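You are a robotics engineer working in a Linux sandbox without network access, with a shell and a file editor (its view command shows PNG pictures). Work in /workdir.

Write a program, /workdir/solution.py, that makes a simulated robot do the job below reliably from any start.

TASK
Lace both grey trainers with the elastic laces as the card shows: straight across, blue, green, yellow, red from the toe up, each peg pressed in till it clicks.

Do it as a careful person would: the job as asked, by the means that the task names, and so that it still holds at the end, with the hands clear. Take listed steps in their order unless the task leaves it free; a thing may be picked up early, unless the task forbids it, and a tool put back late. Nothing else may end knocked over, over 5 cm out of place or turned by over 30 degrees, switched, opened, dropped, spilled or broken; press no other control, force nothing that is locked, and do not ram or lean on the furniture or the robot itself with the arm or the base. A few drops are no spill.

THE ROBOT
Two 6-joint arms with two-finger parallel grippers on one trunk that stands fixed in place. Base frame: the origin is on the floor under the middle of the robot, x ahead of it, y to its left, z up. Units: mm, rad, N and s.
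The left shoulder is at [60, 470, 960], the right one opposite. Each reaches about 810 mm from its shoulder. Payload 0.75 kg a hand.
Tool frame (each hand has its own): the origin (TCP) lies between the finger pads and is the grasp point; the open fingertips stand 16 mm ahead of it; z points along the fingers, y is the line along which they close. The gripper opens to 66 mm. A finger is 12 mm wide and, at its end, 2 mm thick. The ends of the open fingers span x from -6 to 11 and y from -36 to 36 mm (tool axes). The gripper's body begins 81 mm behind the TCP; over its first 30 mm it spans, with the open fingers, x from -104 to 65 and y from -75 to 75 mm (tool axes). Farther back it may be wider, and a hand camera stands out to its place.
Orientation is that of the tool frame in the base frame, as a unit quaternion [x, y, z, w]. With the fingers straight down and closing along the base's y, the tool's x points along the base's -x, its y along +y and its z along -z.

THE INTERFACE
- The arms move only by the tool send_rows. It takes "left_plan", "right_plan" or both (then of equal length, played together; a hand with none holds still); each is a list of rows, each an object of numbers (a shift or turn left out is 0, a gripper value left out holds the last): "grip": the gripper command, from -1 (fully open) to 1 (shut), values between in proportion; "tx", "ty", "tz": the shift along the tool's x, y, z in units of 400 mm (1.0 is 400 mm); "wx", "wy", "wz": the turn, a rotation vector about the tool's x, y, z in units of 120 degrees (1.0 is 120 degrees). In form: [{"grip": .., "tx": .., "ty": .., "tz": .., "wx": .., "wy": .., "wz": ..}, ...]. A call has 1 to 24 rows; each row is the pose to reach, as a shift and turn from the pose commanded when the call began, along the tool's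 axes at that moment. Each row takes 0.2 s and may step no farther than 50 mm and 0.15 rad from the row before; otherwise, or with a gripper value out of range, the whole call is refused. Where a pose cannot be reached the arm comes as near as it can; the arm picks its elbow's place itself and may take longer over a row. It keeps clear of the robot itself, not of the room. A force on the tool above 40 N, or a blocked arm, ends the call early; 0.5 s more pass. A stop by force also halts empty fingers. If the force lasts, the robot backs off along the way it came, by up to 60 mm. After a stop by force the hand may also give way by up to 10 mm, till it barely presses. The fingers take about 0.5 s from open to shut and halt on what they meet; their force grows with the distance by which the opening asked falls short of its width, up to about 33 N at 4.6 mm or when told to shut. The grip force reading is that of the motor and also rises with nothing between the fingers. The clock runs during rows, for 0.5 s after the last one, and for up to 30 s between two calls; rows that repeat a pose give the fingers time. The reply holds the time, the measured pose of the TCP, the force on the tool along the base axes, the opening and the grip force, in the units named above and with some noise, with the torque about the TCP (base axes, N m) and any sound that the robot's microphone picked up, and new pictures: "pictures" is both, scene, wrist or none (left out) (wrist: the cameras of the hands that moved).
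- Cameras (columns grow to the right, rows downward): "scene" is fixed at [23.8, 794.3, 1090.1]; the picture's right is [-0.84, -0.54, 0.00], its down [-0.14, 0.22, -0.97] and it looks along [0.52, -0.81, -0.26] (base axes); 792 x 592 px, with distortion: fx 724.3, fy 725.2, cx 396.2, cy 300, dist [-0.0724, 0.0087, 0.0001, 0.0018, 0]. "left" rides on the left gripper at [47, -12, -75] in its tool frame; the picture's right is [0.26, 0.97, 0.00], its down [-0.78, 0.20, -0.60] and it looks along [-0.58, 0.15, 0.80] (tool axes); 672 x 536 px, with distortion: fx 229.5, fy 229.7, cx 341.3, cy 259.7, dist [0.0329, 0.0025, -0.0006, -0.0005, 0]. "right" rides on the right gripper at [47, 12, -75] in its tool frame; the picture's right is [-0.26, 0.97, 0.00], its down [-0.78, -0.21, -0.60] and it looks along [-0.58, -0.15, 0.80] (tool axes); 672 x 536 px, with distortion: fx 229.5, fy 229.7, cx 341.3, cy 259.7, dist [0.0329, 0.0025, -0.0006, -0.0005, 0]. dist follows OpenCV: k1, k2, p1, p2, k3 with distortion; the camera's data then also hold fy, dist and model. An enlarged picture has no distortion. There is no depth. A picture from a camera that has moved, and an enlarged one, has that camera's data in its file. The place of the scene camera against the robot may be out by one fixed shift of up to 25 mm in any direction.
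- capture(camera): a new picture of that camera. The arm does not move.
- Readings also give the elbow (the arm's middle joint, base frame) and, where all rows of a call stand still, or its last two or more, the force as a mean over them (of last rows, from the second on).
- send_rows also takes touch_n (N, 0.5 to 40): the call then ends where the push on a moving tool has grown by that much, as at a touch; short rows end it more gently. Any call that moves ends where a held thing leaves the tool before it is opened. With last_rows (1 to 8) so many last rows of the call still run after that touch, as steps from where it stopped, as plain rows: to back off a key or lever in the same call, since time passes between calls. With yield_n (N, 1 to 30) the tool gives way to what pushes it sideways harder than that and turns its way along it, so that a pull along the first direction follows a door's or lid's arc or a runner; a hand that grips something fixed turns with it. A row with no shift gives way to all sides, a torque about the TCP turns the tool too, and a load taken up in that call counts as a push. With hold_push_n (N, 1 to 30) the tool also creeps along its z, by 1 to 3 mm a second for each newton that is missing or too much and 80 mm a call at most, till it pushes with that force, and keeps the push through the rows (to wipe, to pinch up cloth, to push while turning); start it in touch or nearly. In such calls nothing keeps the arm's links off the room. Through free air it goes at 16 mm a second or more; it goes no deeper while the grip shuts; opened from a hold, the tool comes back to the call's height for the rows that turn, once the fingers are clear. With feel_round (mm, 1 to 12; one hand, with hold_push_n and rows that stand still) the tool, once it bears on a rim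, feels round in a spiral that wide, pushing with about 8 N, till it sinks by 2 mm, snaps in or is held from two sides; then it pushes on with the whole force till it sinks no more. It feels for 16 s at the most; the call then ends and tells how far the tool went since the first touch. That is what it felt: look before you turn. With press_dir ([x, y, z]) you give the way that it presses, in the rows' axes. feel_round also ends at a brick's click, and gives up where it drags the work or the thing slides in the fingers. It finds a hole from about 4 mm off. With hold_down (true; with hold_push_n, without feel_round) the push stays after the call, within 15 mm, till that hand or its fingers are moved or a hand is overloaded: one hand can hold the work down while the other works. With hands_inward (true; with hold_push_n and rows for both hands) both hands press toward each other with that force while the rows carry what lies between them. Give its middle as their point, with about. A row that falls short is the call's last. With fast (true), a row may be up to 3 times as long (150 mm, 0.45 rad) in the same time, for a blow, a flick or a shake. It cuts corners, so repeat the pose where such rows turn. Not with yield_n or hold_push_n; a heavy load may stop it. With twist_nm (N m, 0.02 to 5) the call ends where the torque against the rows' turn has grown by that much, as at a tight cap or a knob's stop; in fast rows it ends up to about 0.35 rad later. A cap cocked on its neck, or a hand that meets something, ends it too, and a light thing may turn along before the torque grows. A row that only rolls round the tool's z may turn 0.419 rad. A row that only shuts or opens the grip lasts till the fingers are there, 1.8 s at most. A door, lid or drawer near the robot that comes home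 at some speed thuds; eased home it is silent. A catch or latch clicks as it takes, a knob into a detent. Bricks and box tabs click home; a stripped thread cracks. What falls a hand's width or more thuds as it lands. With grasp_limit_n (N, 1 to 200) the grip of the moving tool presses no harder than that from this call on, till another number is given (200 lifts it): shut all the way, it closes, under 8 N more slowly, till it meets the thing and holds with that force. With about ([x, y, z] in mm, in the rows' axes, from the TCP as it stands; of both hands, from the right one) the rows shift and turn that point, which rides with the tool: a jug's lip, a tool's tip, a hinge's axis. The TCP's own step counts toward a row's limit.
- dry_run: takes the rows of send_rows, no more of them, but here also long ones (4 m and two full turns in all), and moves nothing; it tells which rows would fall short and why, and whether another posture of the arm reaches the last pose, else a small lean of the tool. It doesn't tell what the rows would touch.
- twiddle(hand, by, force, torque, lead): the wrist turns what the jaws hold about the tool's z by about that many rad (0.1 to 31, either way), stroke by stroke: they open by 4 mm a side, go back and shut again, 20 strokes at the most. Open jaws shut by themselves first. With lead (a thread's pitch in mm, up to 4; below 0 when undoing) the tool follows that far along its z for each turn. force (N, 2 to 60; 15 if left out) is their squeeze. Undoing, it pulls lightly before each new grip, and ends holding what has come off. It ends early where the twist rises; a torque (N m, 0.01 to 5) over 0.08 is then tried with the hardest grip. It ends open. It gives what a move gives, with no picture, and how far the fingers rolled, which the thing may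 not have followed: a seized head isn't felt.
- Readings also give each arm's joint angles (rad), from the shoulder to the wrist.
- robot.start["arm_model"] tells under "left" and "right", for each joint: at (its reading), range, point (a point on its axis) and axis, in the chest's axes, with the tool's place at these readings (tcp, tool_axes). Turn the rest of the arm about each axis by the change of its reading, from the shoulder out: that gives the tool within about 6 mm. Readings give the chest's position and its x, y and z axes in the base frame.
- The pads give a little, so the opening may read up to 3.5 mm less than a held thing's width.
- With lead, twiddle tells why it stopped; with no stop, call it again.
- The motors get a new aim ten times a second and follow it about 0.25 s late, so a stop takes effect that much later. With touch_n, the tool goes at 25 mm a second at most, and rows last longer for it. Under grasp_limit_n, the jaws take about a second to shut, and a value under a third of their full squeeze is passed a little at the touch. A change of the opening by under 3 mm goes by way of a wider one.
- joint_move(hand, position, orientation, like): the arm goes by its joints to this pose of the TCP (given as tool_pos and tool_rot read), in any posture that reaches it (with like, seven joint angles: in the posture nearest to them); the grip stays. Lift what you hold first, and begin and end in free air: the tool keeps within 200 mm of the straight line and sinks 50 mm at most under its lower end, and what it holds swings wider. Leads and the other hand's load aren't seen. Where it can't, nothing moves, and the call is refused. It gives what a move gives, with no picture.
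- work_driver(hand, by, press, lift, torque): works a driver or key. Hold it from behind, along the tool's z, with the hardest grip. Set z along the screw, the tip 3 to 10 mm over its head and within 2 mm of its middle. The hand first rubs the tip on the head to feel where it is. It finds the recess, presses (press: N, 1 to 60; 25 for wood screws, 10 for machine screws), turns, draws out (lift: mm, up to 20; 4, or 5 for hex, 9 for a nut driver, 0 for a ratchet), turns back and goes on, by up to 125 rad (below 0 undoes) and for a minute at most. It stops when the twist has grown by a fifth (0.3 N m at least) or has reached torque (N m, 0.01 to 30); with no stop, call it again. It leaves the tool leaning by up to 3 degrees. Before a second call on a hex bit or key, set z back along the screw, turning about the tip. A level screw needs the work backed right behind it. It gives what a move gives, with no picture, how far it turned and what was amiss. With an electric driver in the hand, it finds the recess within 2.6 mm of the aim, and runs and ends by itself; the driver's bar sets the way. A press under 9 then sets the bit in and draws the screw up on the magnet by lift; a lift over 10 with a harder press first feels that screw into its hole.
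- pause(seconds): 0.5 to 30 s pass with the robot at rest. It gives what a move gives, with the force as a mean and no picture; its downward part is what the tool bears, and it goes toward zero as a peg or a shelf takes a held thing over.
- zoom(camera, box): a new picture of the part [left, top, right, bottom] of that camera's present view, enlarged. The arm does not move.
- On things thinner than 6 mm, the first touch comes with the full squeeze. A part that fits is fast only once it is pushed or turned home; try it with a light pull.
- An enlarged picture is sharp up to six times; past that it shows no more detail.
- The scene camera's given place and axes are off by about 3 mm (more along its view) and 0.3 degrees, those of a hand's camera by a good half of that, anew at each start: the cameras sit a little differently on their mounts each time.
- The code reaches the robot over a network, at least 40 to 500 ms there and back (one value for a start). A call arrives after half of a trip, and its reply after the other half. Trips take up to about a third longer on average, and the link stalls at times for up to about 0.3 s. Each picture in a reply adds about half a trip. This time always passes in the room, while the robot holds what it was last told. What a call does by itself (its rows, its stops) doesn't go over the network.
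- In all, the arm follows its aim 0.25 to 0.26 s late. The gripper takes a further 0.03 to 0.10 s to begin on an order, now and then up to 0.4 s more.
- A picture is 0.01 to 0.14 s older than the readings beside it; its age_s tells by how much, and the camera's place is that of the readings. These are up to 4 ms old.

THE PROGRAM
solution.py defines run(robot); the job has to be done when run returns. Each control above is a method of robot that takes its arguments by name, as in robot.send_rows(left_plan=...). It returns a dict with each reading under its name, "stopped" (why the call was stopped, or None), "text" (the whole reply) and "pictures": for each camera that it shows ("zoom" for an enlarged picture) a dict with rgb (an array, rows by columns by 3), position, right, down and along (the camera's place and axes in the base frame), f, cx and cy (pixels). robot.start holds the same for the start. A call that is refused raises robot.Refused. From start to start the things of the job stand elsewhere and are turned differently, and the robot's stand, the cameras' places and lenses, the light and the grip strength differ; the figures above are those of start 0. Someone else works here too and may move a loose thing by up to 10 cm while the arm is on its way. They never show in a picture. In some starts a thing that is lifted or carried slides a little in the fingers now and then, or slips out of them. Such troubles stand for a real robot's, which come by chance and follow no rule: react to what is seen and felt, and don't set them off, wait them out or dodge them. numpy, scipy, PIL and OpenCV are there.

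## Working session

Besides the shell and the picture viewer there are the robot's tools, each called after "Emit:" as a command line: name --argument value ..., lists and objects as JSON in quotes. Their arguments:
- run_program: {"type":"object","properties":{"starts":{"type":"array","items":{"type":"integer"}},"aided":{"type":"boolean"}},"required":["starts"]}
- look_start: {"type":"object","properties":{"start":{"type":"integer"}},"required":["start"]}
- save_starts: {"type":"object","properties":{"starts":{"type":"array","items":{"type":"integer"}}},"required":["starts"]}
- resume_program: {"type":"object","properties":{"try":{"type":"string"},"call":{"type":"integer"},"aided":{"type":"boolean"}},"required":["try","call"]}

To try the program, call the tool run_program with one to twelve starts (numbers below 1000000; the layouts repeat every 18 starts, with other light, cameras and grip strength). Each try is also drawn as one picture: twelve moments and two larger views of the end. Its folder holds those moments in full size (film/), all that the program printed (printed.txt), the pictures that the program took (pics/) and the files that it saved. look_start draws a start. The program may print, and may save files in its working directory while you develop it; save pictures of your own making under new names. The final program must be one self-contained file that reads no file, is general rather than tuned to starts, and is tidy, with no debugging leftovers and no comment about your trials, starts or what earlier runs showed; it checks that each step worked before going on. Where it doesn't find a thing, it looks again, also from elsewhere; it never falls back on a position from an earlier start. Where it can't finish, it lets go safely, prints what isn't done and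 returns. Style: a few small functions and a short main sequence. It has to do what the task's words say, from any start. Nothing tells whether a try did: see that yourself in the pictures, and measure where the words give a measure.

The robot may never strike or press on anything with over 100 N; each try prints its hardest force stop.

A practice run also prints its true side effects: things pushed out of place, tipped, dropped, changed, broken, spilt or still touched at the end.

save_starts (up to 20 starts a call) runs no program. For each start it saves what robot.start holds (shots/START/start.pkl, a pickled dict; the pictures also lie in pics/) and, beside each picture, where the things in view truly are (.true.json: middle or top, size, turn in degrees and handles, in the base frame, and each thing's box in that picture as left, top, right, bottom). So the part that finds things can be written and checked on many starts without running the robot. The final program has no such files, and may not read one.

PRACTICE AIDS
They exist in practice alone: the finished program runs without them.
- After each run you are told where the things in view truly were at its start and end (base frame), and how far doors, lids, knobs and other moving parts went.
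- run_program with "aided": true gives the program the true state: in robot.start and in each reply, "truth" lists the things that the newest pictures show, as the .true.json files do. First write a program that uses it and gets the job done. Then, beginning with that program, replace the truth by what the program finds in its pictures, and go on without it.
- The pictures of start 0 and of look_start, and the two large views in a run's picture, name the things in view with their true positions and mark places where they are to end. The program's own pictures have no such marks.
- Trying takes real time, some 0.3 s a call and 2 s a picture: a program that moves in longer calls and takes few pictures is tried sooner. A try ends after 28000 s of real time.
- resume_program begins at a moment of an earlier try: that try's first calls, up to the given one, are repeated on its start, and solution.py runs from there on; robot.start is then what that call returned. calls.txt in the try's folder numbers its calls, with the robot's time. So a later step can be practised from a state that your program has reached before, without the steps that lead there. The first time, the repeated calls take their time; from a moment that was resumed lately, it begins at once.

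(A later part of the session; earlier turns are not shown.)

```bash
cd /workdir; cat src/a_core.py src/b_peg.py
```

```text
from contextlib import suppress

import cv2
import numpy as np
from scipy.optimize import least_squares
from scipy.spatial import cKDTree
from scipy.spatial.transform import Rotation

X_AXIS, Y_AXIS, UP = np.eye(3)
TABLE = 740.0
TIP = np.array([3.6, 0.0, 16.0])


class Failed(Exception):
    """A step did not work out."""


def norm(v):
    return np.linalg.norm(v, axis=-1)


def unit(v):
    return np.asarray(v, float) / np.maximum(norm(v), 1e-12)[..., None]


def dot(a, b):
    return (a * b).sum(-1)


def angle(a, b):
    return np.arccos(np.clip(dot(unit(a), unit(b)), -1, 1))


def across(v, axis):
    return unit(v - axis * dot(v, axis)[..., None])


def turn(v):
    v = np.asarray(v, float)
    return Rotation.from_rotvec(v.reshape(-1, 3)).as_matrix().reshape(v.shape + (3,))


def about(axis, by):
    return turn(np.asarray(by)[..., None] * axis)


def turn_of(R):
    return Rotation.from_matrix(R).as_rotvec()


def apply(R, v):
    return (R @ np.asarray(v, float)[..., None])[..., 0]


def inverse(R):
    return np.swapaxes(R, -1, -2)


def frame(z, x):
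    """Axes with this z, and with x as near as can be to this x."""
    z, x = np.broadcast_arrays(unit(z), x)
    x = across(x, z)
    return np.stack([x, np.cross(z, x), z], -1)


def leaning(lean, bearing):
    return np.stack(np.broadcast_arrays(np.sin(lean) * np.cos(bearing), np.sin(lean) * np.sin(bearing), np.cos(lean)), -1)


def grid(*values):
    return [v.ravel() for v in np.meshgrid(*values, indexing='ij')]


class View:
    """A picture with its camera's place."""

    def __init__(self, picture):
        self.rgb, self.f = picture['rgb'], picture['f']
        self.p = np.array(picture['position'], float)
        self.R = Rotation.from_matrix(np.array([picture[k] for k in ('right', 'down', 'along')]).T).as_matrix()
        self.K = np.array([[self.f, 0, picture['cx']], [0, picture.get('fy', self.f), picture['cy']], [0, 0, 1.0]])
        self.dist = np.array(picture.get('dist', np.zeros(5)), float)
        self.size = np.array(self.rgb.shape[1::-1])
        self.maps = {}

    def pixels(self, X):
        Y = (X - self.p) @ self.R
        x = Y[..., :2] / np.maximum(Y[..., 2:], 1.0)
        r2 = np.minimum(dot(x, x), 6.0)[..., None]
        return x * (1 + self.dist[0] * r2 + self.dist[1] * r2 * r2) * self.K.diagonal()[:2] + self.K[:2, 2]

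    def shows(self, X, margin=2):
        uv = self.pixels(X)
        return ((uv > margin) & (uv < self.size - margin)).all(-1)

    def scale(self, X):
        """Pixels to the millimetre at a point."""
        return self.f / np.maximum((X - self.p) @ self.R[:, 2], 1.0)

    def rays(self, uv):
        """The rays of pixels in an enlarged picture."""
        x = (np.reshape(uv, (-1, 2)) - self.K[:2, 2]) / self.K.diagonal()[:2]
        return unit(np.c_[x, np.ones(len(x))] @ self.R.T)

    def at_height(self, uv, z):
        d = self.rays(uv)
        return self.p + d * ((z - self.p[2]) / np.minimum(d[:, 2], -0.01))[:, None]


class Arm:
    """One arm: its kinematics, their calibration, its moves and its camera."""
    JOINTS = [0, 1, 3, 4, 5, 6]
    TOOL = frame(X_AXIS, -UP)
    CORNERS = np.hstack([grid([4], [-35, 35], [16, -10]), grid([-22, 22], [-60, 60], [-46]), grid([-30, 30], [-75, 75], [-81]),
                         grid([66], [0], [-70]), grid([-104], [-24, 24], [-100, -135]), grid([-45, 45], [-45, 45], [-150])]).T

    def __init__(self, robot, side):
        self.robot, self.side, self.sign = robot, side, 1 if side == 'left' else -1
        model = robot.start['arm_model'][side]
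        points, at = np.array(model['point']), model['at']
        self.limits = np.array(model['range'])[self.JOINTS]
        self.shoulder = points[1] + np.round(robot.start['chest position'], -1)
        self.upper, self.fore, self.hand = norm(np.diff([points[1], points[3], points[5], model['tcp']], axis=0))
        self.bend = angle(points[3] - points[1], UP) - at[1]
        self.offsets, self.mount, self.bias = np.zeros((3, 6))
        self.grip, self.aim, self.synced, self.clicks = -1.0, None, False, 0
        self.lens = View(self.note(robot.send_rows(**{side + '_plan': [{'tz': 0.0}] * 2}, pictures='wrist'))['pictures'][side])
        self.eye = (self.lens.p - self.p) @ self.R, self.R.T @ self.lens.R

    def forward(self, q):
        q = np.moveaxis(q, -1, 0)
        waist = about(UP, -self.sign * q[0])
        fore = waist @ about(Y_AXIS, q[1] + q[2] - np.pi / 2)
        R = fore @ about(X_AXIS, -self.sign * q[3]) @ about(Y_AXIS, q[4]) @ about(X_AXIS, -self.sign * q[5]) @ self.TOOL
        elbow = self.shoulder + self.upper * leaning(q[1] + self.bend, -self.sign * q[0])
        return elbow + self.fore * fore[..., 0] + self.hand * R[..., 2], R

    def backward(self, p, R):
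        w = p - self.hand * R[..., 2] - self.shoulder
        bearing, d = np.arctan2(w[..., 1], w[..., 0]), norm(w)
        flex = np.arccos(np.clip((d * d - self.upper ** 2 - self.fore ** 2) / (2 * self.upper * self.fore), -1, 1))
        lean = angle(w, UP) - np.arctan2(self.fore * np.sin(flex), self.upper + self.fore * np.cos(flex))
        W = inverse(about(UP, bearing) @ about(Y_AXIS, lean + flex - np.pi / 2)) @ R @ self.TOOL.T
        rolls = np.arctan2(W[..., 1, 0], -W[..., 2, 0]), np.arctan2(W[..., 0, 1], W[..., 0, 2])
        return np.stack([-self.sign * bearing, lean - self.bend, flex + self.bend, -self.sign * rolls[0],
                         np.arccos(np.clip(W[..., 0, 0], -1, 1)), -self.sign * rolls[1]], -1)

    def pose(self, q):
        return self.forward(q + self.offsets)

    def joints(self, p, R):
        return self.backward(p, R) - self.offsets

    def room(self, q):
        """How far these joint angles are from a limit, a stretched elbow or a straight wrist (rad)."""
        low, high = np.maximum(self.limits[:, 0], [-9, -9, 0.5, -9, 0.2, -9]), np.minimum(self.limits[:, 1] - 0.04, [9, 9, 2.55, 9, 9, 9])
        return np.minimum(q - low, high - q).min(-1)

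    def near_stand(self, p, R):
        """By how much the hand at these poses comes too near to the beam that bears the arms, or to its own shoulder (mm)."""
        X = p[..., None, :] + self.CORNERS @ inverse(R) - self.shoulder
        beam = np.hypot(np.maximum(X[..., 0] - 100, 0), np.maximum(X[..., 2] + 140, 0))
        return np.maximum(np.maximum(33 - beam, 115 - norm(X[..., :2])).max(-1), 0)

    def raised(self, q, height):
        """The posture with the fingertips at least this high, and as much nearer or farther as the reach asks for."""
        p, R = self.pose(q)
        if p[2] >= height:
            return q
        p[2] = height
        w = p - self.hand * R[:, 2] - self.shoulder
        span = np.sqrt(np.maximum(np.array([300, 592]) ** 2 - w[2] ** 2, 150 ** 2))
        p[:2] += unit(w[:2]) * (np.clip(norm(w[:2]), *span) - norm(w[:2]))
        return np.clip(np.unwrap([q, self.joints(p, R)], axis=0)[1], self.limits[:, 0] + 0.04, self.limits[:, 1] - 0.04)

    def note(self, reply):
        self.reply, self.width = reply, reply[self.side + '_grip_width']
        self.clicks += 'snap' in str(reply.get('heard'))
        q = np.array(reply[self.side + '_joint angles'])[self.JOINTS]
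        p = self.forward(q + np.vstack([np.zeros(6), 1e-4 * np.eye(6)]))[0]
        J = (p[1:] - p[0]) / 1e-4
        self.q = q + np.linalg.solve(J @ J.T + np.eye(6) * 330 ** 2, J @ (reply[self.side + '_tool_pos'] - p[0]))
        self.p, self.R = self.pose(self.q)
        return reply

    def lag(self, q, way):
        """How far the joints stay from their command, by their weight and friction; way is 1 rising, -1 falling."""
        p, R = self.forward(q)
        reach = norm((p - 110 * R[:, 2] - self.shoulder)[:2])
        rising = np.array([-2.5, 0.01 * reach, 0, -2, -3, -2]) / 1000
        falling = np.array([2.7, 3.5 + 0.061 * reach, 14, 5, 4, 2]) / 1000
        return (rising + falling) / 2 + way * (rising - falling) / 2

    def sync(self):
        """Set the commanded pose anew; only in free air."""
        q = self.q - self.lag(self.q, 0)
        p, R = self.forward(q)
        try:
            self.note(self.robot.joint_move(hand=self.side, position=list(p), orientation=list(Rotation.from_matrix(R).as_quat()), like=list(np.insert(q, 2, 0))))
            self.aim, self.synced = (p, R), True
        except self.robot.Refused:
            say('SYNC REFUSED', self.q)  #dbg
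            self.aim = self.aim or (p, R)

    def send(self, rows, **options):
        """Send rows; gives whether they ran to their end."""
        rows = [dict(zip(('grip', 'tx', 'ty', 'tz', 'wx', 'wy', 'wz'), map(float, [self.grip, *row]))) for row in rows]
        try:
            reply = self.note(self.robot.send_rows(**{self.side + '_plan': rows}, **options))
            if not (reply['stopped'] or 'measured one' in reply['text'] or 'out of reach' in reply['text']):
                return True
            say('STOP', stop_text(reply), self.q)  #dbg
        except self.robot.Refused as refusal:
            say('REFUSED', refusal)  #dbg
            self.note(self.robot.pause(seconds=0.5))
        self.aim, self.synced = self.forward(self.q), False
        return False

    def follow(self, path, **options):
        """Pass through these joint angles, aiming off by the joints' lag."""
        aims, way = [], np.zeros(6)
        for before, q in zip([self.q, *path], path):
            way = np.clip(way + (q - before) / 0.001, -1, 1)
            aims.append(q - self.lag(q, way) - self.bias)
        for first in range(0, len(aims), 24):
            (p0, R0), (p, R) = self.aim, self.forward(np.array(aims[first:first + 24]))
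            self.aim = p[-1], R[-1]
            if not self.send(np.c_[(p - p0) @ R0 / 400, turn_of(R0.T @ R) / np.radians(120)], **options):
                raise Failed('the arm was stopped')

    def line(self, start, goal, step):
        """The joint angles along a straight move of the fingertips."""
        (p0, R0), (p, R) = start, goal
        w, shift = turn_of(R @ R0.T), p + R @ TIP - p0 - R0 @ TIP
        n = int(max(norm(shift) / step, norm(w) / 0.07)) + 1
        s = np.arange(n + 1)[:, None] / n
        axes = turn(s * w) @ R0
        return self.joints(p0 + R0 @ TIP + s * shift - axes @ TIP, axes)

    def smooth(self, path):
        return self.room(path[1:]).min() > -0.08 and np.abs(np.diff(path, axis=0)).max() < 0.45

    def miss(self, p, R):
        return self.p + self.R @ TIP - p - R @ TIP

    def go(self, p, R, step=25, within=np.inf, loose=np.zeros(3)):
        """Move straight to a pose, and home in till the fingertips are within so much of it, or thrice that along the loose way."""
        path = self.line((self.p, self.R), (p, R), step)
        if not self.smooth(path):
            raise Failed('a pose is out of reach')
        self.follow(path[1:])
        for count in range(6):
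            miss = self.miss(p, R)
            if norm(miss - 2 / 3 * loose * (miss @ loose)) < within * (1 + 0.1 * count):
                break
            self.bias = np.clip(self.bias + 0.6 * (self.q - path[-1]), -0.006, 0.006)
            self.follow(path[-1:])
        self.count = count  #dbg

    def swing(self, q, fast=True):
        """Go by the joints."""
        self.bias = np.zeros(6)
        if not self.synced:
            self.sync()
        p, R = self.pose(np.linspace(self.q, q, 41))
        pace = max(norm(np.diff(p, axis=0)).max() / 30, norm(turn_of(inverse(R[1:]) @ R[:-1])).max() / 0.11, np.abs(q - self.q).max() / 40 / 0.15)
        self.follow([*np.linspace(self.q, q, int(40 * pace / (2.2 if fast else 1)) + 2)[1:], q, q], fast=fast)

    def open_to(self, width, **options):
        self.grip = np.clip(1 - width / 33.0, -1, 1)
        self.send(np.zeros((2, 6)), **options)

    def place(self, view):
        """Move a hand picture's camera from where it is read to where it truly is."""
        if not hasattr(view, 'q'):
            R = view.R @ self.eye[1].T
            view.q, view.width = self.backward(view.p - R @ self.eye[0], R), self.width
        view.tool = p, R = self.pose(view.q)
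        view.p, view.R = p + R @ (self.eye[0] + self.mount[:3]), R @ turn(self.mount[3:]) @ self.eye[1]
        return view

    def zoom(self, X, radius):
        """An enlarged picture that reaches so far round a point."""
        lens = self.lens
        lens.p, lens.R = self.p + self.R @ self.eye[0], self.R @ self.eye[1]
        half = np.clip(lens.scale(X) * radius, 45, 260) * np.array([1.25, 1])
        uv = np.clip(lens.pixels(X), half, lens.size - half)
        return self.place(View(self.robot.zoom(camera=self.side, box=[int(v) for v in np.r_[uv - half, uv + half]])['pictures']['zoom']))


# A lace's length between the middles of its pegs' heads; the tints at which its colour begins and is certain.
LACES = {'blue': (55.5, 0.1, 0.4), 'green': (60.5, 0.15, 0.45), 'yellow': (64.5, 0.58, 0.78), 'red': (69.0, 0.56, 0.74)}
COLOURS = list(LACES)
# A peg: half its head's length, the head's radius and that of its rounded top edge, and how far the pin reaches from its middle.
HEAD, RADIUS, ROUNDING, PIN_TIP = 6.0, 5.7, 1.5, 14.0
CIRCLE = leaning(np.pi / 2, np.arange(48) * np.pi / 24)[:, :2]
SPHERE = leaning(np.arccos(np.linspace(-1, 1, 400)), np.arange(400) * 2.39996)


def sample(img, uv):
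    flat = np.zeros((uv.size // 2000 + 1, 1000, 2), np.float32)
    flat.ravel()[:uv.size] = uv.ravel()
    out = cv2.remap(img, flat, None, cv2.INTER_LINEAR, borderMode=cv2.BORDER_REPLICATE)
    return out.reshape((-1,) + img.shape[2:])[:uv.size // 2].reshape(uv.shape[:-1] + img.shape[2:])


def tint(view, colour):
    """For each pixel, 1 where it has a lace's colour and 0 where it hasn't."""
    if colour not in view.maps:
        r, g, b = cv2.split(cv2.GaussianBlur(view.rgb.astype(np.float32), (0, 0), 0.6))
        if colour == 'blue':
            main, rest, full = b, np.maximum(r, 0.8 * g), 0.6
        elif colour == 'green':
            main, rest, full = g, np.maximum(r, b), 0.5
        elif colour == 'yellow':
            main, rest, full = g, b + 2 * np.maximum(g - r, 0) + np.maximum(r - 1.8 * g, 0), 0.88
        else:
            main, rest, full = r, np.maximum(g, b), 0.8
        low, high = LACES[colour][1:]
        view.maps[colour] = np.clip(((main - rest) / (main + 6) / full - low) / (high - low), 0, 1)
    return view.maps[colour]


def disc(radius):
    return cv2.getStructuringElement(cv2.MORPH_ELLIPSE, (int(2 * radius) | 1,) * 2)


def solid(view, colour, scale):
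    """A colour's map with the highlights on the pegs filled in."""
    return cv2.morphologyEx(tint(view, colour), cv2.MORPH_CLOSE, np.ones((int(3.5 * scale) | 1,) * 2))


def cords(view, colour, scale):
    """Where a picture shows a colour too thin to be a peg's head."""
    coloured = solid(view, colour, 0.6 * scale)
    return cv2.dilate(1.0 * (coloured - cv2.dilate(cv2.morphologyEx(coloured, cv2.MORPH_OPEN, disc(2.8 * scale)), disc(0.7 * scale)) > 0.5), disc(1.3 * scale))


def behind_fingers(view, X):
    """Which points the fingers hide from the hand's camera."""
    p, R = view.tool
    eye, X = (view.p - p) @ R, (X - p) @ R
    share = (np.array([16.5, 13, 9, 4, -3, -12, -25, -40]) - eye[2]) / (X[..., 2:] - eye[2])
    x, y, z = (eye[k] + share * (X[..., k, None] - eye[k]) for k in range(3))
    back = TIP[2] + 0.5 - z
    return ((share < 1) & (np.abs(x - TIP[0]) < 5.5 + 0.36 * back) & (np.abs(y) > view.width / 2 - 0.3)).any(-1)


class Peg:
    """The middle of a peg's head, its axis toward the pin, and the way in which the cord leaves it."""

    def __init__(self, centre, axis, cord):
        self.centre, self.axis, self.cord = centre, axis, cord

    def moved(self, p, R):
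        return Peg(p + apply(R, self.centre), apply(R, self.axis), apply(R, self.cord))

    def seen_from(self, p, R):
        return self.moved(-apply(inverse(R), p), inverse(R))

    def __getitem__(self, i):
        return Peg(self.centre[i], self.axis[i], self.cord[i])

    def axes(self):
        return frame(self.axis, self.cord)

    def nudged(self, x):
        R = turn(x[..., 3:])
        return Peg(self.centre + x[..., :3], apply(R, self.axis), apply(R, self.cord))


class Patch:
    """The part of a picture round a peg, as a bundle of rays; it tells how well a pose of the peg fits it."""

    def __init__(self, view, colour, X, step, corded=True):
        u, w = grid(*[np.arange(-13, 13.1, step)] * 2)
        points = X + np.c_[u, w][np.hypot(u, w) < 13] @ frame(X - view.p, view.R[:, 0]).T[:2]
        uv, blur = view.pixels(points), 0.35 * step * view.scale(X)
        use = view.shows(points) & ~behind_fingers(view, points) & (sample(view.rgb, uv)[:, :2].min(1) < 235)
        if not corded:
            use &= sample(cords(view, colour, view.scale(X)), uv) < 0.5
        self.view, self.step, self.corded, self.rays = view, step, corded, unit(points[use] - view.p)
        seen = sample(cv2.GaussianBlur(tint(view, colour), (0, 0), blur), uv[use])
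        ground = np.percentile(np.r_[seen[seen < 0.6], 0], 65)
        self.seen = np.maximum(seen - ground, 0) / (1 - ground)

    def beside(self, centre, axis):
        """Where a line passes each ray: the distances along and across it, and the cosine and sine between them."""
        e = centre - self.view.p
        depth, cos = e @ self.rays.T, axis @ self.rays.T
        sin = np.sqrt(np.maximum(1 - cos * cos, 1e-6))
        u = (dot(e, axis)[..., None] - depth * cos) / sin
        return u, np.sqrt(np.maximum(dot(e, e)[..., None] - depth * depth - u * u, 0)), cos, sin

    def soft(self, outside):
        return np.clip(0.5 - outside / (1.2 * self.step), 0, 1)

    def rod(self, centre, axis, start, end):
        u, w, _, sin = self.beside(centre, axis)
        return self.soft(np.hypot(w, np.clip(0, u + start * sin, u + end * sin)) - 1.75)

    def head(self, centre, axis):
        u, w, cos, sin = self.beside(centre, axis)
        edge = np.where(u > 0, ROUNDING, 0.5)
        u = np.abs(u) - (HEAD - edge) * sin
        outside = np.max([u * np.cos(t) + w * np.sin(t) - (RADIUS - edge) * np.hypot(cos * np.cos(t), np.sin(t))
                          for t in (0, .1, .25, .45, .7, 1.0, 1.3, np.pi / 2)], axis=0)
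        return self.soft(outside - edge) * (1 - self.rod(centre, axis, 7.0, 12.5) * (cos < 0))

    def misses(self, peg):
        return np.maximum(self.head(peg.centre, peg.axis), self.corded * self.rod(peg.centre, peg.cord, 6, 14)) - self.seen

    def pin_shows(self, centre, axis):
        """Above 0 where the picture has a pin's two edges along this axis, below 0 where it should have them but hasn't."""
        view, along = self.view, np.arange(7.5, 12.1, 0.75)
        side = unit(np.cross(axis, centre - view.p))
        middle = centre + along[:, None] * axis[:, None]
        colours = np.log(sample(view.rgb, view.pixels(middle[:, :, None] + np.arange(-3.3, 3.4, 0.3)[:, None] * side[:, None, None])) + 15.0)
        steps = colours[:, :, 3:] - colours[:, :, :-3]
        ray = unit(centre - view.p)
        cos = (axis @ ray)[:, None]
        shows = ((cos < 0) | (along * np.sqrt(1 - cos * cos) > HEAD * (np.sqrt(1 - cos * cos) + cos) + 0.5)) & view.shows(middle) & ~behind_fingers(view, middle)
        edges = norm((steps * shows[..., None, None]).sum(1)) / np.maximum(shows.sum(1), 1)[:, None]
        return (np.minimum(np.minimum(edges[:, 2:7].max(1), edges[:, -7:-2].max(1)), 0.5) - 0.2) * shows.mean(1)


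def refine(patches, peg, prior=None):
    """Bring a pose to its best fit; gives it with the area that still differs (square millimetres a picture)."""
    steps = np.vstack([np.zeros(6), np.diag([0.1] * 3 + [0.02] * 3)])
    for _ in range(12):
        tried = peg.nudged(steps)
        misses = np.hstack([patch.misses(tried) * patch.step for patch in patches])
        area = np.abs(misses[0]).sum() * patches[0].step / len(patches)
        if prior:
            misses = np.hstack([misses, prior(tried)])
        J = misses[1:] - misses[0]
        peg = peg.nudged(-np.linalg.solve(J @ J.T + 0.01 * np.eye(6), J @ misses[0]) @ steps[1:])
    return peg, area


def fit_peg(views, colour, centre, floor):
    """The pose of the peg whose head is near a point, and the area that doesn't fit. Its pin doesn't reach below the floor."""
    def sunk(centre, axis):
        return 8 * np.maximum(floor - 2 - (centre + PIN_TIP * axis)[..., 2], 0)
    patches = [Patch(view, colour, centre, 1.0) for view in views]
    cost = sunk(centre, SPHERE) + sum(((patch.head(centre, SPHERE) - patch.seen) ** 2).sum(1) - 25 * patch.pin_shows(centre, SPHERE) for patch in patches)
    stubs = sum((patch.rod(centre, SPHERE, 6, 14) * (1 - 2 * patch.seen) * (norm(np.cross(patch.rays, centre - patch.view.p)) > 8)).sum(1) for patch in patches)
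    square = np.where(np.abs(SPHERE @ SPHERE.T) < 0.15, stubs, np.inf)
    cost, fits = cost + square.min(1), []
    for _ in range(3):
        i = cost.argmin()
        cost[SPHERE @ SPHERE[i] > 0.8] = np.inf
        for axis in (SPHERE[i], -SPHERE[i]):
            peg, area = refine(patches, Peg(centre, axis, across(SPHERE[square[i].argmin()], axis)))
            near = unit(peg.axis + 0.06 * np.vstack([np.zeros(3), np.eye(3), -np.eye(3)]))
            fits.append((area + sunk(peg.centre, peg.axis) - 25 * np.mean([patch.pin_shows(peg.centre, near) for patch in patches], axis=0).max(), peg))
    peg = min(fits, key=lambda fit: fit[0])[1]
    return refine([Patch(view, colour, peg.centre, 0.5) for view in views], peg)


def find_pegs(views, colour, X, reach, heights, floor):
    """The pegs of a colour that these pictures show within reach of a point, the best fits first."""
    x, y, z = grid(np.arange(-reach, reach, 2.0), np.arange(-reach, reach, 2.0), np.arange(*heights, 2.0))
    points, fill = np.c_[X[0] + x, X[1] + y, z], []
    for view in views:
        k = view.scale(X)
        fill.append(sample(cv2.GaussianBlur(solid(view, colour, k), (0, 0), 3.5 * k), view.pixels(points)) * view.shows(points, 4 * k))
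        points, fill = points[fill[-1] > 0.52], [f[fill[-1] > 0.52] for f in fill]
    score, fits = np.mean(fill, axis=0), []
    while score.any() and len(fits) < 3:
        centre = points[score.argmax()]
        fits.append(fit_peg(views, colour, centre, floor(centre)))
        score = score * np.all([norm(np.cross(points - centre, unit(centre - view.p))) > 9 for view in views], axis=0)
    return [peg for peg, area in sorted(fits, key=lambda fit: fit[1]) if area < 45]


def track_peg(view, colour, peg):
    """A peg's pose in a single new picture, and the area that doesn't fit. Its depth is taken as known."""
    ray = unit(peg.centre - view.p)

    def near(tried):
        return np.c_[2 * (tried.centre - peg.centre) @ ray, 15 * (tried.axis - peg.axis), 5 * (tried.cord - peg.cord)]
    rough = refine([Patch(view, colour, peg.centre, 1.2)], peg, near)[0]
    return refine([Patch(view, colour, rough.centre, 0.5)], rough, near)


def pitched(view, colour, peg):
    """Set a gripped peg's pitch between the fingers by the edges of its head: the two ends, and the rim that faces the camera."""
    hinge, ray = view.tool[1][:, 1], unit(peg.centre - view.p)
    logs = np.log(cv2.GaussianBlur(view.rgb.astype(np.float32), (0, 0), 0.12 * view.scale(peg.centre)) + 20)
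    pitch, shift = grid(np.radians(np.arange(-45, 46, 1.5)), np.arange(-1.5, 1.55, 0.1))
    tried = peg.nudged(np.c_[np.outer(shift, np.cross(ray, hinge)), np.outer(pitch, hinge)])
    arc = apply(about(tried.axis, np.linspace(-0.75, 0.75, 11)[:, None]), -across(ray, tried.axis))
    way, facing, core = across(tried.axis, ray), np.sign(tried.axis @ ray), RADIUS - ROUNDING

    def edges(*rings, out=0.0):
        X = np.array([tried.centre + np.reshape(radius, (-1, 1)) * arc + along * tried.axis + out * way for radius, along in rings])
        steps = sample(logs, view.pixels(X + 0.1 * way)) - sample(logs, view.pixels(X - 0.1 * way))
        return np.log(0.1 + 5 * norm(steps.mean(1))).mean(0)
    ends = edges((-facing * core, ROUNDING - HEAD), out=-ROUNDING) + edges((facing * RADIUS, HEAD - 0.2))
    rounded = edges(*[(core + ROUNDING * np.sin(t), ROUNDING * (1 - np.cos(t)) - HEAD) for t in np.linspace(0.3, 1.5, 5)])
    top = 3 * rounded - 2 * edges((core - 0.6, -HEAD), (core - 1.2, -HEAD), (RADIUS, -3.7), (RADIUS, -2.9))
    underside = 2 * edges((RADIUS, HEAD - 0.2)) - edges((RADIUS - 1, HEAD - 0.2), (RADIUS, HEAD - 1.2))
    outline = 0.16 * (Patch(view, colour, peg.centre, 0.8, corded=False).misses(tried) ** 2).sum(1)
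    return tried[np.argmax(ends + np.where(facing > 0, top, underside) - outline - pitch ** 2 - 0.2 * shift ** 2)]


def held_peg(view, colour, guess):
    """The pose of a gripped peg in the tool's axes, and the area that doesn't fit."""
    ray = unit(guess.centre - (view.p - view.tool[0]) @ view.tool[1])

    def gripped(tried):
        held = tried.seen_from(*view.tool)
        shift = held.centre - guess.centre
        return np.c_[3 * held.centre[:, 1], 40 * held.axis[:, 1], 0.3 * shift, 0.5 * shift @ ray, 2 * (held.axis - guess.axis), 3 * (held.cord - guess.cord)]
    patch = Patch(view, colour, guess.moved(*view.tool).centre, 0.8, corded=False)
    fits = [refine([patch], guess.nudged(np.array([shift, 0, 0, 0, pitch, 0])).moved(*view.tool), gripped) for shift in (-3, 0, 3) for pitch in (-0.35, 0, 0.35)]
    peg = min(fits, key=lambda fit: fit[1] + norm(gripped(fit[0][None]))[0] ** 2)[0]
    peg, area = refine([Patch(view, colour, peg.centre, 0.35, corded=False)], peg, gripped)
    peg = pitched(view, colour, peg)
    patch, spins = Patch(view, colour, peg.centre, 0.6), np.linspace(-0.8, 0.8, 17)
    ways = about(peg.axis, spins) @ peg.cord
    stubs = patch.rod(peg.centre, ways, 6, 14) * (1 - patch.head(peg.centre, peg.axis)) @ (2 * patch.seen - 1)
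    peg.cord = ways[np.argmax(stubs - 30 * spins ** 2)]
    return peg.seen_from(*view.tool), area
```

```bash
cd /workdir; cat src/c_shoe.py src/d_bench.py
```

```text
# A left shoe's eyelets, pair by pair from the toe, outer one first (x to the toe, y to the left), and their axes.
EYELET_HEIGHT = 78.6
EYELETS = np.array([[37.2, 25.6, -6.7], [37.2, -25.7, -6.8], [12.2, 27.5, -1.7], [12.4, -27.3, -1.8],
                    [-12.5, 28.6, 3.2], [-12.0, -28.55, 2.9], [-37.55, 29.75, 7.8], [-36.9, -29.9, 6.8]])
EYELET_AXES = unit([[.32, -.04, .95], [.32, .03, .95], [.22, .12, .97], [.21, -.14, .97],
                    [.26, .2, .945], [.22, -.25, .94], [.19, .36, .91], [.14, -.53, .84]])
HOLE = 2.25
# Cross-sections of a shoe from heel to toe: place, half width, and height against the middle of the eyelets.
SECTIONS = np.array([[-156, 0, 5], [-148, 24, 12], [-130, 36, 10], [-100, 42, 8], [-60, 44, 11], [-37, 45, 7.3], [37, 53, -7],
                     [60, 53, -14], [90, 47, -20], [108, 36, -27], [126, 0, -45]])


def fit_disc(grey, centre, shape):
    """The ellipse that bounds a dark disc in a lighter ring, or None."""
    radii = np.linspace(0.3, 1.7, 29)
    for _ in range(3):
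        spokes = CIRCLE @ shape.T
        profile = sample(grey, centre + radii[:, None] * spokes[:, None])
        dark, light = np.median(profile[:, :4]), np.median(profile[:, 19:27], axis=1)
        if np.percentile(light, 15) < 1.45 * dark:
            return None
        level = (dark + np.minimum(light, np.median(light))) / 2
        k, j = np.maximum((profile > level[:, None]).argmax(1), 1), np.arange(len(CIRCLE))
        r = radii[k - 1] + 0.05 * np.clip((level - profile[j, k - 1]) / (profile[j, k] - profile[j, k - 1] + 1e-6), 0, 1)
        centre, (a, b), t = cv2.fitEllipse((centre + r[:, None] * spokes).astype(np.float32))
        if not 0.5 < a <= b < 200:
            return None
        centre, shape = np.array(centre), about(UP, np.radians(t))[:2, :2] * [a / 2, b / 2]
    return (centre, shape) if r.std() < 0.05 + 0.25 / a else None


def dark_discs(rgb, radius):
    """The dark discs of about this radius (pixels): their middles and radii, and the ratio of blue to red round them."""
    colour = rgb.astype(np.float32)
    grey = cv2.GaussianBlur(colour.mean(2), (0, 0), 0.6) + 8
    found = []
    for level in np.geomspace(16, 150, 18):
        _, labels, stats, centres = cv2.connectedComponentsWithStats((grey < level).astype(np.uint8), connectivity=4)
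        area = stats[:, 4]
        for i in np.flatnonzero((area > 0.4 * radius ** 2) & (area < 9 * radius ** 2) & (area > 0.4 * stats[:, 2] * stats[:, 3])):
            x, y, w, h = stats[i, :4]
            if i == 0 or any(norm(centres[i] - c) < max(2, min(w, h) / 2) for c, _ in found):
                continue
            spread, axes = np.linalg.eigh(np.cov(np.argwhere(labels[y:y + h, x:x + w] == i)[:, ::-1].T, bias=True) + np.eye(2) / 12)
            if spread[0] > 0.06 * spread[1] and area[i] > 0.88 * 4 * np.pi * np.sqrt(spread.prod()):
                found += filter(None, [fit_disc(grey, centres[i], axes * 2 * np.sqrt(spread))])
    around = [np.median(sample(colour, c + 3.0 * CIRCLE @ shape.T), axis=0) for c, shape in found]
    return np.array([[*c, np.linalg.norm(shape, 2), b / (r + 1)] for (c, shape), (r, _, b) in zip(found, around)]).reshape(-1, 4)


def holes(view, X):
    """The pixels of the holes that a picture shows at about the height of a point, and which of them lie in something grey."""
    if 'holes' not in view.maps:
        discs = dark_discs(view.rgb, HOLE * view.scale(X))
        size = discs[:, 2] / HOLE / view.scale(view.at_height(discs[:, :2], X[2]))
        discs = discs[(size > 0.6) & (size < 1.7)]
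        view.maps['holes'] = discs[:, :2], discs[:, 3] > 0.7
    return view.maps['holes']


def heads(view, colour, X):
    """The pixels of the pegs' heads that a picture shows at about the distance of a point."""
    k = view.scale(X)
    fill = cv2.GaussianBlur(solid(view, colour, k), (0, 0), 3.5 * k)
    return np.argwhere((fill == cv2.dilate(fill, disc(5 * k))) & (fill > 0.52))[:8, ::-1].astype(float)


def flat(X):
    return X[..., :2] @ [1, 1j]


class Shoe:
    def __init__(self, sign, p, R):
        self.sign, self.p, self.R, self.clicked = sign, np.array(p, float), R, np.zeros(8, bool)

    def eyelets(self):
        return self.p + (EYELETS * [1, self.sign, 1]) @ self.R.T

    def axes(self):
        return (EYELET_AXES * [1, self.sign, 1]) @ self.R.T

    def marks(self):
        """The empty eyelets, and the heads of the pegs in the others."""
        return self.eyelets() + HEAD * self.axes() * self.clicked[:, None]

    def seat(self, k):
        """The pose of a peg that is home in an eyelet."""
        eyelets, axis = self.eyelets(), self.axes()[k]
        return Peg(eyelets[k] + HEAD * axis, -axis, across(eyelets[k ^ 1] - eyelets[k], axis))

    def above(self, X, margin=0.0):
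        """How far points are above the shoe and its laces, grown sideways by a margin."""
        along, aside, z = np.moveaxis((X - self.p) @ self.R, -1, 0)
        tongue = (np.abs(aside) + margin < 16) & (np.abs(along + 5) < 50)
        x, y = along - np.clip(along, -margin, margin), np.maximum(np.abs(aside) - margin, 0)
        half, top = (np.interp(x, SECTIONS[:, 0], SECTIONS[:, k]) for k in (1, 2))
        above = z + EYELET_HEIGHT + 8 * tongue - (top + EYELET_HEIGHT) * np.maximum(1 - ((y + 0.01) / (half + 0.001)) ** 6, 0) ** 0.2
        for k in np.flatnonzero(self.clicked):
            x, y, top = (EYELETS[k] + HEAD * EYELET_AXES[k]) * [1, self.sign, 1]
            over_peg = np.hypot(along - x, aside - y) < 7.5 + margin
            over_cord = self.clicked[k ^ 1] & (np.abs(along - x) < 4 + margin) & (np.abs(aside) < abs(y))
            above = np.where(over_peg | over_cord, np.minimum(above, z - top - 5 - 2 * over_peg), above)
        return above

    def match(self, view, within):
        """The numbers and pixels of the marks that show near where they are expected."""
        (seen, grey), marks, found = holes(view, self.p), self.marks(), {}
        for k in np.flatnonzero(view.shows(marks, 4 * view.scale(self.p)) & ~behind_fingers(view, marks)):
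            if self.clicked[k]:
                peg, area = track_peg(view, COLOURS[k // 2], self.seat(k))
                near = view.pixels(peg.centre[None])[:int(area < 30)]
            else:
                near = seen[grey]
            near = near[norm(near - view.pixels(marks[k])) < within * view.scale(marks[k])]
            if len(near) == 1:
                found[k] = near[0]
        return np.array(list(found), int), np.reshape(list(found.values()), (-1, 2))

    def search(self, view):
        """All full patterns of marks in a picture: for each, its middle and its marks' numbers and pixels."""
        (seen, grey), marks = holes(view, self.p), self.marks()
        seen = [heads(view, COLOURS[k // 2], marks[k]) if self.clicked[k] else seen[grey] for k in range(8)]
        P = [np.r_[flat(view.at_height(uv, mark[2])), 1e6] for uv, mark in zip(seen, marks)]
        M, guesses, patterns = flat(marks), [], []
        for k in (0, 2, 4, 6):
            outer, inner = grid(P[k], P[k + 1])
            ratio = (outer - inner) / (M[k] - M[k + 1])
            ok = (np.abs(np.abs(ratio) - 1) < 0.2) & (np.abs(np.angle(ratio)) < 1.2)
            guesses += [[np.abs(points - guess) for points, guess in zip(P, a + r * (M - M[k]))] for a, r in zip(outer[ok], ratio[ok])]
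        for misses in sorted(guesses, key=lambda misses: sum(min(miss.min(), 7) for miss in misses)):
            ks = np.flatnonzero([miss.min() < 7 for miss in misses])
            middle = np.mean([P[k][misses[k].argmin()] - M[k] for k in ks]) + flat(self.p)
            if len(ks) >= (5 if self.clicked[ks].any() else 7) and all(abs(middle - other) > 60 for other, _, _ in patterns):
                patterns.append((middle, ks, np.array([seen[k][misses[k].argmin()] for k in ks])))
        return patterns

    def fit(self, sights, shift, spin, rough=False):
        """Slide and turn the shoe on the table so that its marks lie where pictures show them; gives how many of them do."""
        model = self.marks() - self.p
        blur = np.concatenate([0.25 + 0.3 * self.clicked[ks] for _, ks, _ in sights])[:, None]

        def misses(x):
            marks = self.p + [*x[:2], 0] + model @ about(UP, x[2]).T
            return np.vstack([(view.pixels(marks[ks]) - seen) / view.scale(self.p) for view, ks, seen in sights])
        x = np.zeros(3)
        for loss in ('linear',) if rough else ('soft_l1', 'cauchy'):
            x = least_squares(lambda x: np.r_[(misses(x) / blur).ravel(), x / [shift, shift, spin]], x, x_scale=[1, 1, 0.01], loss=loss, f_scale=2.5).x
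        good = (norm(misses(x)) < 1.5).sum()
        say('  shoe', [list(map(int, ks)) for _, ks, _ in sights], x[:2], np.degrees(x[2]).round(1), norm(misses(x)), level=2)  #dbg
        if rough or good >= 2:
            self.p, self.R = self.p + [*x[:2], 0], about(UP, x[2]) @ self.R
        return good

    def follow(self, views):
        """Keep up with small shifts of the shoe; gives how many marks bear its pose out."""
        return self.fit([(view, *self.match(view, 6)) for view in views], 3, 0.02)


def bearing_to(a, b):
    return np.arctan2(b[1] - a[1], b[0] - a[0])


def view_pose(arm, X, distance, lean, side=0.0, roll=0.0):
    """Joint angles that put a point in plain view. The hand leans back to its shoulder, or so far to the side of it."""
    back = leaning(lean + np.arange(0.01, 0.7, 0.08), bearing_to(X, arm.shoulder) + arm.sign * side)
    R = frame(-back, -UP) @ about(UP, arm.sign * roll)
    q = arm.joints(X - apply(R, [15 - 0.12 * (distance - 100), 0, distance]), R)
    return next(iter(q[arm.room(q) > 0.1]), None)


def parked(arm):
    return arm.joints(np.array([340, arm.sign * 430, 1000.0]), frame(-leaning(0.3, np.pi), -X_AXIS))


def find_shoes(arms):
    """The left and the right shoe."""
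    shoes = []
    for x, y in ((470, 80), (400, 80), (540, 80), (440, 170), (440, 0), (520, 170), (520, 0), (340, 80)):
        for arm in arms:
            X = np.array([x, arm.sign * y, TABLE + EYELET_HEIGHT])
            arm.swing(view_pose(arm, X, 200, 0.2, 0.3))
            view = arm.zoom(X, 140)
            arm.swing(parked(arm))
            for _, ks, seen in Shoe(1, X, np.eye(3)).search(view):
                shoe = Shoe(1, X, np.eye(3))
                shoe.fit([(view, ks, seen)], 300, 1, rough=True)
                if all(norm(shoe.p - other.p) > 80 for other in shoes):
                    shoes.append(shoe)
            if len(shoes) == 2:
                shoes.sort(key=lambda shoe: -shoe.p[1])
                shoes[1].sign = -1
                return shoes
    raise Failed('the two shoes were not found')


def fit_arm(arm, shoe, sights):
    """Fit the joints' offsets, the camera's seat and the shoe's pose to pictures of the eyelets; gives each picture's miss (mm)."""
    def misses(x):
        arm.offsets, arm.mount, shoe.p, shoe.R = np.r_[0, x[:5]], x[5:11], x[11:14], turn(x[14:])
        return [(arm.place(view).pixels(shoe.eyelets()[ks]) - seen).ravel() / view.scale(shoe.p) for view, ks, seen in sights]

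    def weighed(x):
        usual = np.r_[x[:11], x[13] - TABLE - EYELET_HEIGHT, x[14:16]] / [.006, .006, .04, .04, .04, 1.5, 1.5, 1.5, .003, .003, .003, 0.2, .01, .01]
        return np.r_[np.concatenate(misses(x)) / 0.15, usual]
    x = np.r_[arm.offsets[1:], arm.mount, shoe.p, turn_of(shoe.R)]
    left = misses(least_squares(weighed, x, x_scale='jac', loss='soft_l1', f_scale=2, max_nfev=15).x)
    arm.note(arm.reply)
    return np.array([np.sqrt(np.mean(miss ** 2)) for miss in left])


def calibrate(arm, shoe):
    """Look at the eyelets from many sides, to learn where the hand truly is."""
    sights = []
    for lean, side, roll, distance in ((.35, 0, 0, 120), (.4, -.6, 0, 90), (.45, -.3, -1.5, 100), (.6, -.5, np.pi, 100), (.4, -.9, np.pi, 60),
                                       (.5, .8, 0, 110), (.45, .3, 1.5, 70), (.75, .6, np.pi, 70), (.5, 1.0, np.pi, 110), (.7, -.5, np.pi, 45)):
        q = view_pose(arm, shoe.p, distance, lean, side, roll)
        if q is None:
            continue
        arm.swing(q)
        view = arm.zoom(shoe.p, 65)
        found = [pattern[1:] for pattern in shoe.search(view) if abs(pattern[0] - flat(shoe.p)) < 70]
        ks, seen = found[0] if found else shoe.match(view, 5 if len(sights) >= 4 else 0)
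        if len(ks) >= 4:
            sights.append((view, ks, seen))
            misses = fit_arm(arm, shoe, sights)
    while len(sights) >= 5 and misses.max() > 0.45:
        sights.pop(misses.argmax())
        misses = fit_arm(arm, shoe, sights)
    say('calibrated', arm.side, len(sights), misses.max().round(2), shoe.p)  #dbg
    if len(sights) < 5:
        raise Failed('the eyelets of the %s shoe were not seen well enough' % arm.side)


BOARD = np.array([75.0, 55.0, 12.0])
BOARD_HOLES = np.array([x + y for x in (-54, -18, 18, 54) for y in (31j, -31j)])
OPENING = 21.0


def hand_points(width):
    """Points on the outside of the hand at an opening, in the tool's axes."""
    back, edge, face, finger = grid([0, 2.5, 5, 8, 12, 17, 24, 33, 45, 58], [-1, 0, 1], [0, 1], [-1, 1])
    fingers = np.c_[TIP[0] + edge * (5 + 0.36 * back), finger * (width / 2 + face * (2 + 0.27 * back)), TIP[2] - back]
    body = [grid([-22, 22], [-width / 2 - 32, width / 2 + 32], [-46]), grid([-30, 0, 30], [-75, -38, 0, 38, 75], [-81]),
            grid([48, 66], [-22, 22], [-70]), grid([-104, -70], [-24, 24], [-100]), grid([-100], [-24, 24], [-135]),
            grid([-45, 45], [-45, 45], [-150, -215])]
    return np.vstack([fingers] + [np.transpose(part) for part in body])


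class Bench:
    """One arm with its shoe, and what it knows of the room round them."""

    def __init__(self, arm, shoe, shoes):
        self.arm, self.shoe, self.shoes = arm, shoe, shoes
        self.other, self.middle = shoes[shoe is shoes[0]], (shoes[0].p + shoes[1].p) / 2
        self.board, self.loose, self.clutter = None, {}, np.zeros((0, 3))
        self.focus, self.held, self.taken_at = shoe.p, None, None

    def beside_shoe(self, x, y):
        return np.stack(np.broadcast_arrays(self.middle[0] + x, self.middle[1] + self.arm.sign * (y + 82), TABLE), -1)

    def on_board(self, X, margin=0.0):
        if self.board is None:
            return np.zeros(X.shape[:-1], bool)
        return np.max(np.abs((X - self.board[0]) @ self.board[1])[..., :2] - BOARD[:2], axis=-1) < margin

    def floor(self, X, margin=-6.0):
        return TABLE + BOARD[2] * self.on_board(X, margin)

    def above(self, X, margin=0.0):
        """How far points are above the table, the board and the shoes."""
        return np.min([X[..., 2] - self.floor(X, margin + 2)] + [shoe.above(X, margin) for shoe in self.shoes], axis=0)

    def unknown(self, X):
        """How high things may stand: the card behind the toes and other work to the sides, beyond the lace in hand."""
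        ahead, aside = np.abs(X - self.middle)[..., 1], np.abs(self.focus - self.middle)[1]
        card = np.clip(2.6 * (X[..., 0] - max(self.middle[0] + 150, self.focus[0] + 25)), 0, 215)
        return np.maximum(card, np.clip(1.3 * (ahead - max(385, aside + 25)), 0, 140))

    def crowding(self, p, R, width=OPENING, margin=0.0):
        """By how much the hand at these poses comes too near to something (mm)."""
        points = hand_points(width)
        need = margin + 0.07 * (TIP[2] - points[:, 2])
        X = p[..., None, :] + points @ inverse(R)
        short = np.maximum(need - np.minimum(self.above(X, need), X[..., 2] - TABLE - self.unknown(X)), 0).max(-1)
        if len(self.clutter) and not margin:
            gaps = cKDTree(self.clutter).query(X[..., :84, :], distance_upper_bound=3)[0]
            short = short + np.minimum(np.maximum(2.5 - gaps, 0).sum(-1) / 4, 3)
        return short

    def travel(self, goal):
        """Go to a posture by a way that is high enough, also for a lace that hangs from the hand."""
        arm, hanging = self.arm, 0 if self.held is None else 88
        for height in TABLE + np.array([0, 70, 110, 140, 170, 200, 235, 270]):
            first, last = arm.raised(arm.q, height), arm.raised(goal, height)
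            p, R = arm.pose(np.linspace(first, last, 25))
            if (self.crowding(p, R, arm.width, 18) + arm.near_stand(p, R)).max() == 0 and self.above(p + R @ TIP, 25).min() > hanging:
                break
        for q, fast in ((first, False), (last, not hanging), (goal, False)):
            if np.abs(q - arm.q).max() > 0.02 or q is goal and last is not goal:
                arm.swing(q, fast)

    def views_of(self, X, distance, radius, count):
        """Pictures of a point from different sides, none of them from behind a shoe."""
        arm, views = self.arm, []
        lean, side, roll = grid(np.arange(0.02, 0.9, 0.12), np.arange(-2.0, 2.1, 0.4) + np.random.uniform(-0.2, 0.2), [-0.8, 0, 0.8])
        R = frame(-leaning(lean, bearing_to(X, arm.shoulder) + side), leaning(np.pi / 2, bearing_to(X, arm.shoulder) + roll))
        p = X - R @ [15 - 0.12 * (distance - 100) + 45 * (self.held is not None), 0, distance]
        q, eyes = arm.joints(p, R), p + R @ arm.eye[0]
        rays = unit(eyes - X)
        blocked = (self.above(X + np.arange(25, 130, 10)[:, None, None] * rays) < 6).any(0)
        cost = 100 * (arm.room(q) < 0.1) + 30 * arm.near_stand(p, R) + 10 * self.crowding(p, R, 66, 18) + 10 * blocked + 2 * angle(rays, UP) + np.random.uniform(0, 0.4, len(q))
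        for _ in range(count):
            i = np.argmin(cost + 0.3 * np.abs(q - arm.q).max(1))
            if cost[i] >= 100:
                raise Failed('a place cannot be looked at')
            self.travel(q[i])
            views.append(arm.zoom(X, radius))
            cost = cost + 25 * np.maximum(0.6 - angle(rays, rays[i]), 0)
        return views

    def find_shoe(self, sure=True):
        """Look for the shoe where it was, and then round about."""
        shoe = self.shoe
        for x, y, radius in ((0, 0, 90), (0, 0, 150), (50, 60, 130), (-60, 60, 130), (-60, -50, 130), (50, -50, 130)):
            view = self.views_of(shoe.p + [x, self.arm.sign * y, 0], 1.2 * radius + 30, radius, 1)[0]
            found = [pattern for pattern in shoe.search(view) if abs(pattern[0] - flat(self.other.p)) > 60 and abs(pattern[0] - flat(shoe.p)) < 140]
            if found:
                shoe.fit([(view, *found[0][1:])], 300, 1, rough=True)
                if not sure or shoe.follow([view] if radius < 100 else self.views_of(shoe.p, 130, 75, 2)) >= 4:
                    return
        raise Failed('the shoe was not found')

    def find_board(self, view):
        """The board beside the shoe is known by its four pairs of holes."""
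        X = self.beside_shoe(0, 160) + BOARD[2] * UP
        P = flat(view.at_height(holes(view, X)[0], X[2]))
        a, b, row = grid(P, P, BOARD_HOLES[::2].real)
        way, best = (a - b) / 62.5j, 5
        ok = (np.abs(np.abs(way) - 1) < 0.14) & (np.abs(np.angle(way)) < 0.6)
        for pair, way, row in zip((a + b)[ok] / 2, way[ok] / np.abs(way[ok]), row[ok]):
            middle = pair - row * way
            count = (np.abs((middle + way * BOARD_HOLES)[:, None] - P).min(1) < 5.5).sum()
            if count > best:
                best, self.board = count, (np.array([middle.real, middle.imag, X[2]]), about(UP, np.angle(way)))
        say('board', best, self.board and self.board[0] - self.shoe.p, level=2)  #dbg
        return best

    def landed(self, view, uv):
        """Where the rays of these pixels come to the height of a lace that lies on something."""
        X = view.p + np.arange(60, 700, 2.0)[:, None, None] * view.rays(uv)
        return X[(self.above(X) < 6).argmax(0), np.arange(len(uv))]

    def sightings(self, view, colour):
        """Patches of a colour that may be a loose lace, the likeliest first, each as a few points."""
        mask = cv2.morphologyEx((tint(view, colour) > 0.3).astype(np.uint8), cv2.MORPH_CLOSE, np.ones((9, 9)))
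        _, labels, stats, _ = cv2.connectedComponentsWithStats(mask)
        found = []
        for i in np.flatnonzero(stats[1:, 4] > 25)[:40] + 1:
            uv = np.argwhere(labels == i)[:, ::-1]
            X = self.landed(view, uv[::len(uv) // 40 + 1])
            middle, length = (X.min(0) + X.max(0)) / 2, norm(X[:, None] - X).max()
            area, (ahead, aside, _) = len(uv) / view.scale(middle) ** 2, middle - self.shoe.p
            if 60 < area < 1100 and -270 < ahead < 235 and -200 < self.arm.sign * aside < 680 and not (norm(middle - self.other.p) < 70):
                found.append((abs(length - LACES[colour][0] - 12), X))
        return [X for _, X in sorted(found, key=lambda f: f[0])]

    def own(self, X):
        return self.arm.sign * (X[:, 1].mean() - self.shoe.p[1]) > -60

    def survey(self):
        """Look over the table, part by part; yields the pictures."""
        for x, y in ((-10, 160), (-20, 300), (-130, 170), (120, 170), (-30, 75), (130, 320), (-120, 320), (0, 0), (-40, -85), (150, -40), (-170, -40),
                     (-80, 450), (80, 450), (-80, 570), (80, 570)):
            self.focus = X = self.beside_shoe(x, y)
            self.arm.open_to(66)
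            try:
                yield self.views_of(X, 230, 170, 1)[0]
            except Failed:
                continue

    def inspect(self, colour, X):
        """The pegs of a colour that lie round a point; other laces near them are noted."""
        self.focus = X
        self.arm.open_to(66)
        views = self.views_of(X, 105, 62, 2)
        on_shoe = min(norm(X - shoe.p) for shoe in self.shoes) < 170
        if norm(X - self.shoe.p) < 70 and self.shoe.follow(views) < 3:
            self.find_shoe()
        pegs = find_pegs(views, colour, X, 64, (TABLE, TABLE + (115 if on_shoe else 60)), self.floor)
        points = np.vstack([np.zeros((0, 3))] + [peg.centre + np.transpose(grid(*[np.arange(-30, 31, 2)] * 2, np.arange(-10, 11, 2))) for peg in pegs])
        filled = [np.all([sample(tint(view, other), view.pixels(points)) > 0.5 for view in views], axis=0) for other in LACES if other != colour]
        self.clutter = points[np.any(filled, axis=0) & (self.above(points) > 0)]
        say(' see', colour, [describe(self, peg) for peg in pegs], len(self.clutter))  #dbg
        KEEP[-1]['pegs'] = KEEP[-2]['pegs'] = [(peg.centre, peg.axis, peg.cord) for peg in pegs]  #dbg
        return pegs

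    def places(self, colour):
        """Where to look for a lace: in its eyelets once it is begun; else where it was last seen, then all over the table."""
        k = 2 * COLOURS.index(colour)
        if self.shoe.clicked[k:k + 2].any():
            for _ in range(2):
                yield self.shoe.marks()[k:k + 2]
            return
        if colour in self.loose:
            yield self.loose.pop(colour)
        across_the_shoe = []
        for view in self.survey():
            for X in self.sightings(view, colour)[:3]:
                if self.own(X):
                    yield X
                else:
                    across_the_shoe.append(X)
        yield from across_the_shoe

    def find_lace(self, colour):
        """The pegs of this side's lace of a colour."""
        for X in self.places(colour):
            pegs = self.inspect(colour, (X.min(0) + X.max(0)) / 2)
            if len(pegs) == 1:
                pegs = max(self.inspect(colour, pegs[0].centre + 25 * pegs[0].cord * [1, 1, 0]), pegs, key=len)
            if pegs:
                self.loose[colour] = np.linspace(pegs[0].centre, pegs[:2][-1].centre, 8)
                return pegs[:2]
        raise Failed('the lace was not found')

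    def look_round(self):
        """Note where the board and the laces lie."""
        for count, view in enumerate(self.survey()):
            if self.board is None:
                self.find_board(view)
            for colour in LACES:
                for X in self.sightings(view, colour)[:1]:
                    if colour not in self.loose and self.own(X) and abs(norm(X[:, None] - X).max() - LACES[colour][0] - 12) < 18:
                        self.loose[colour] = X
            if len(self.loose) == len(LACES) and self.board or count == 5:
                break
        say('survey', count, {c: (X.mean(0) - self.shoe.p)[:2].round() for c, X in self.loose.items()}, level=2)  #dbg

    def get_ready(self):
        """Calibrate the arm on its shoe, which is sought anew if that fails, and look round."""
        try:
            calibrate(self.arm, self.shoe)
        except Failed:
            self.arm.offsets, self.arm.mount = np.zeros((2, 6))
            self.shoe.p[2], self.shoe.R = TABLE + EYELET_HEIGHT, frame(UP, self.shoe.R[:, 0])
            self.find_shoe(sure=False)
            raise
        self.look_round()
```

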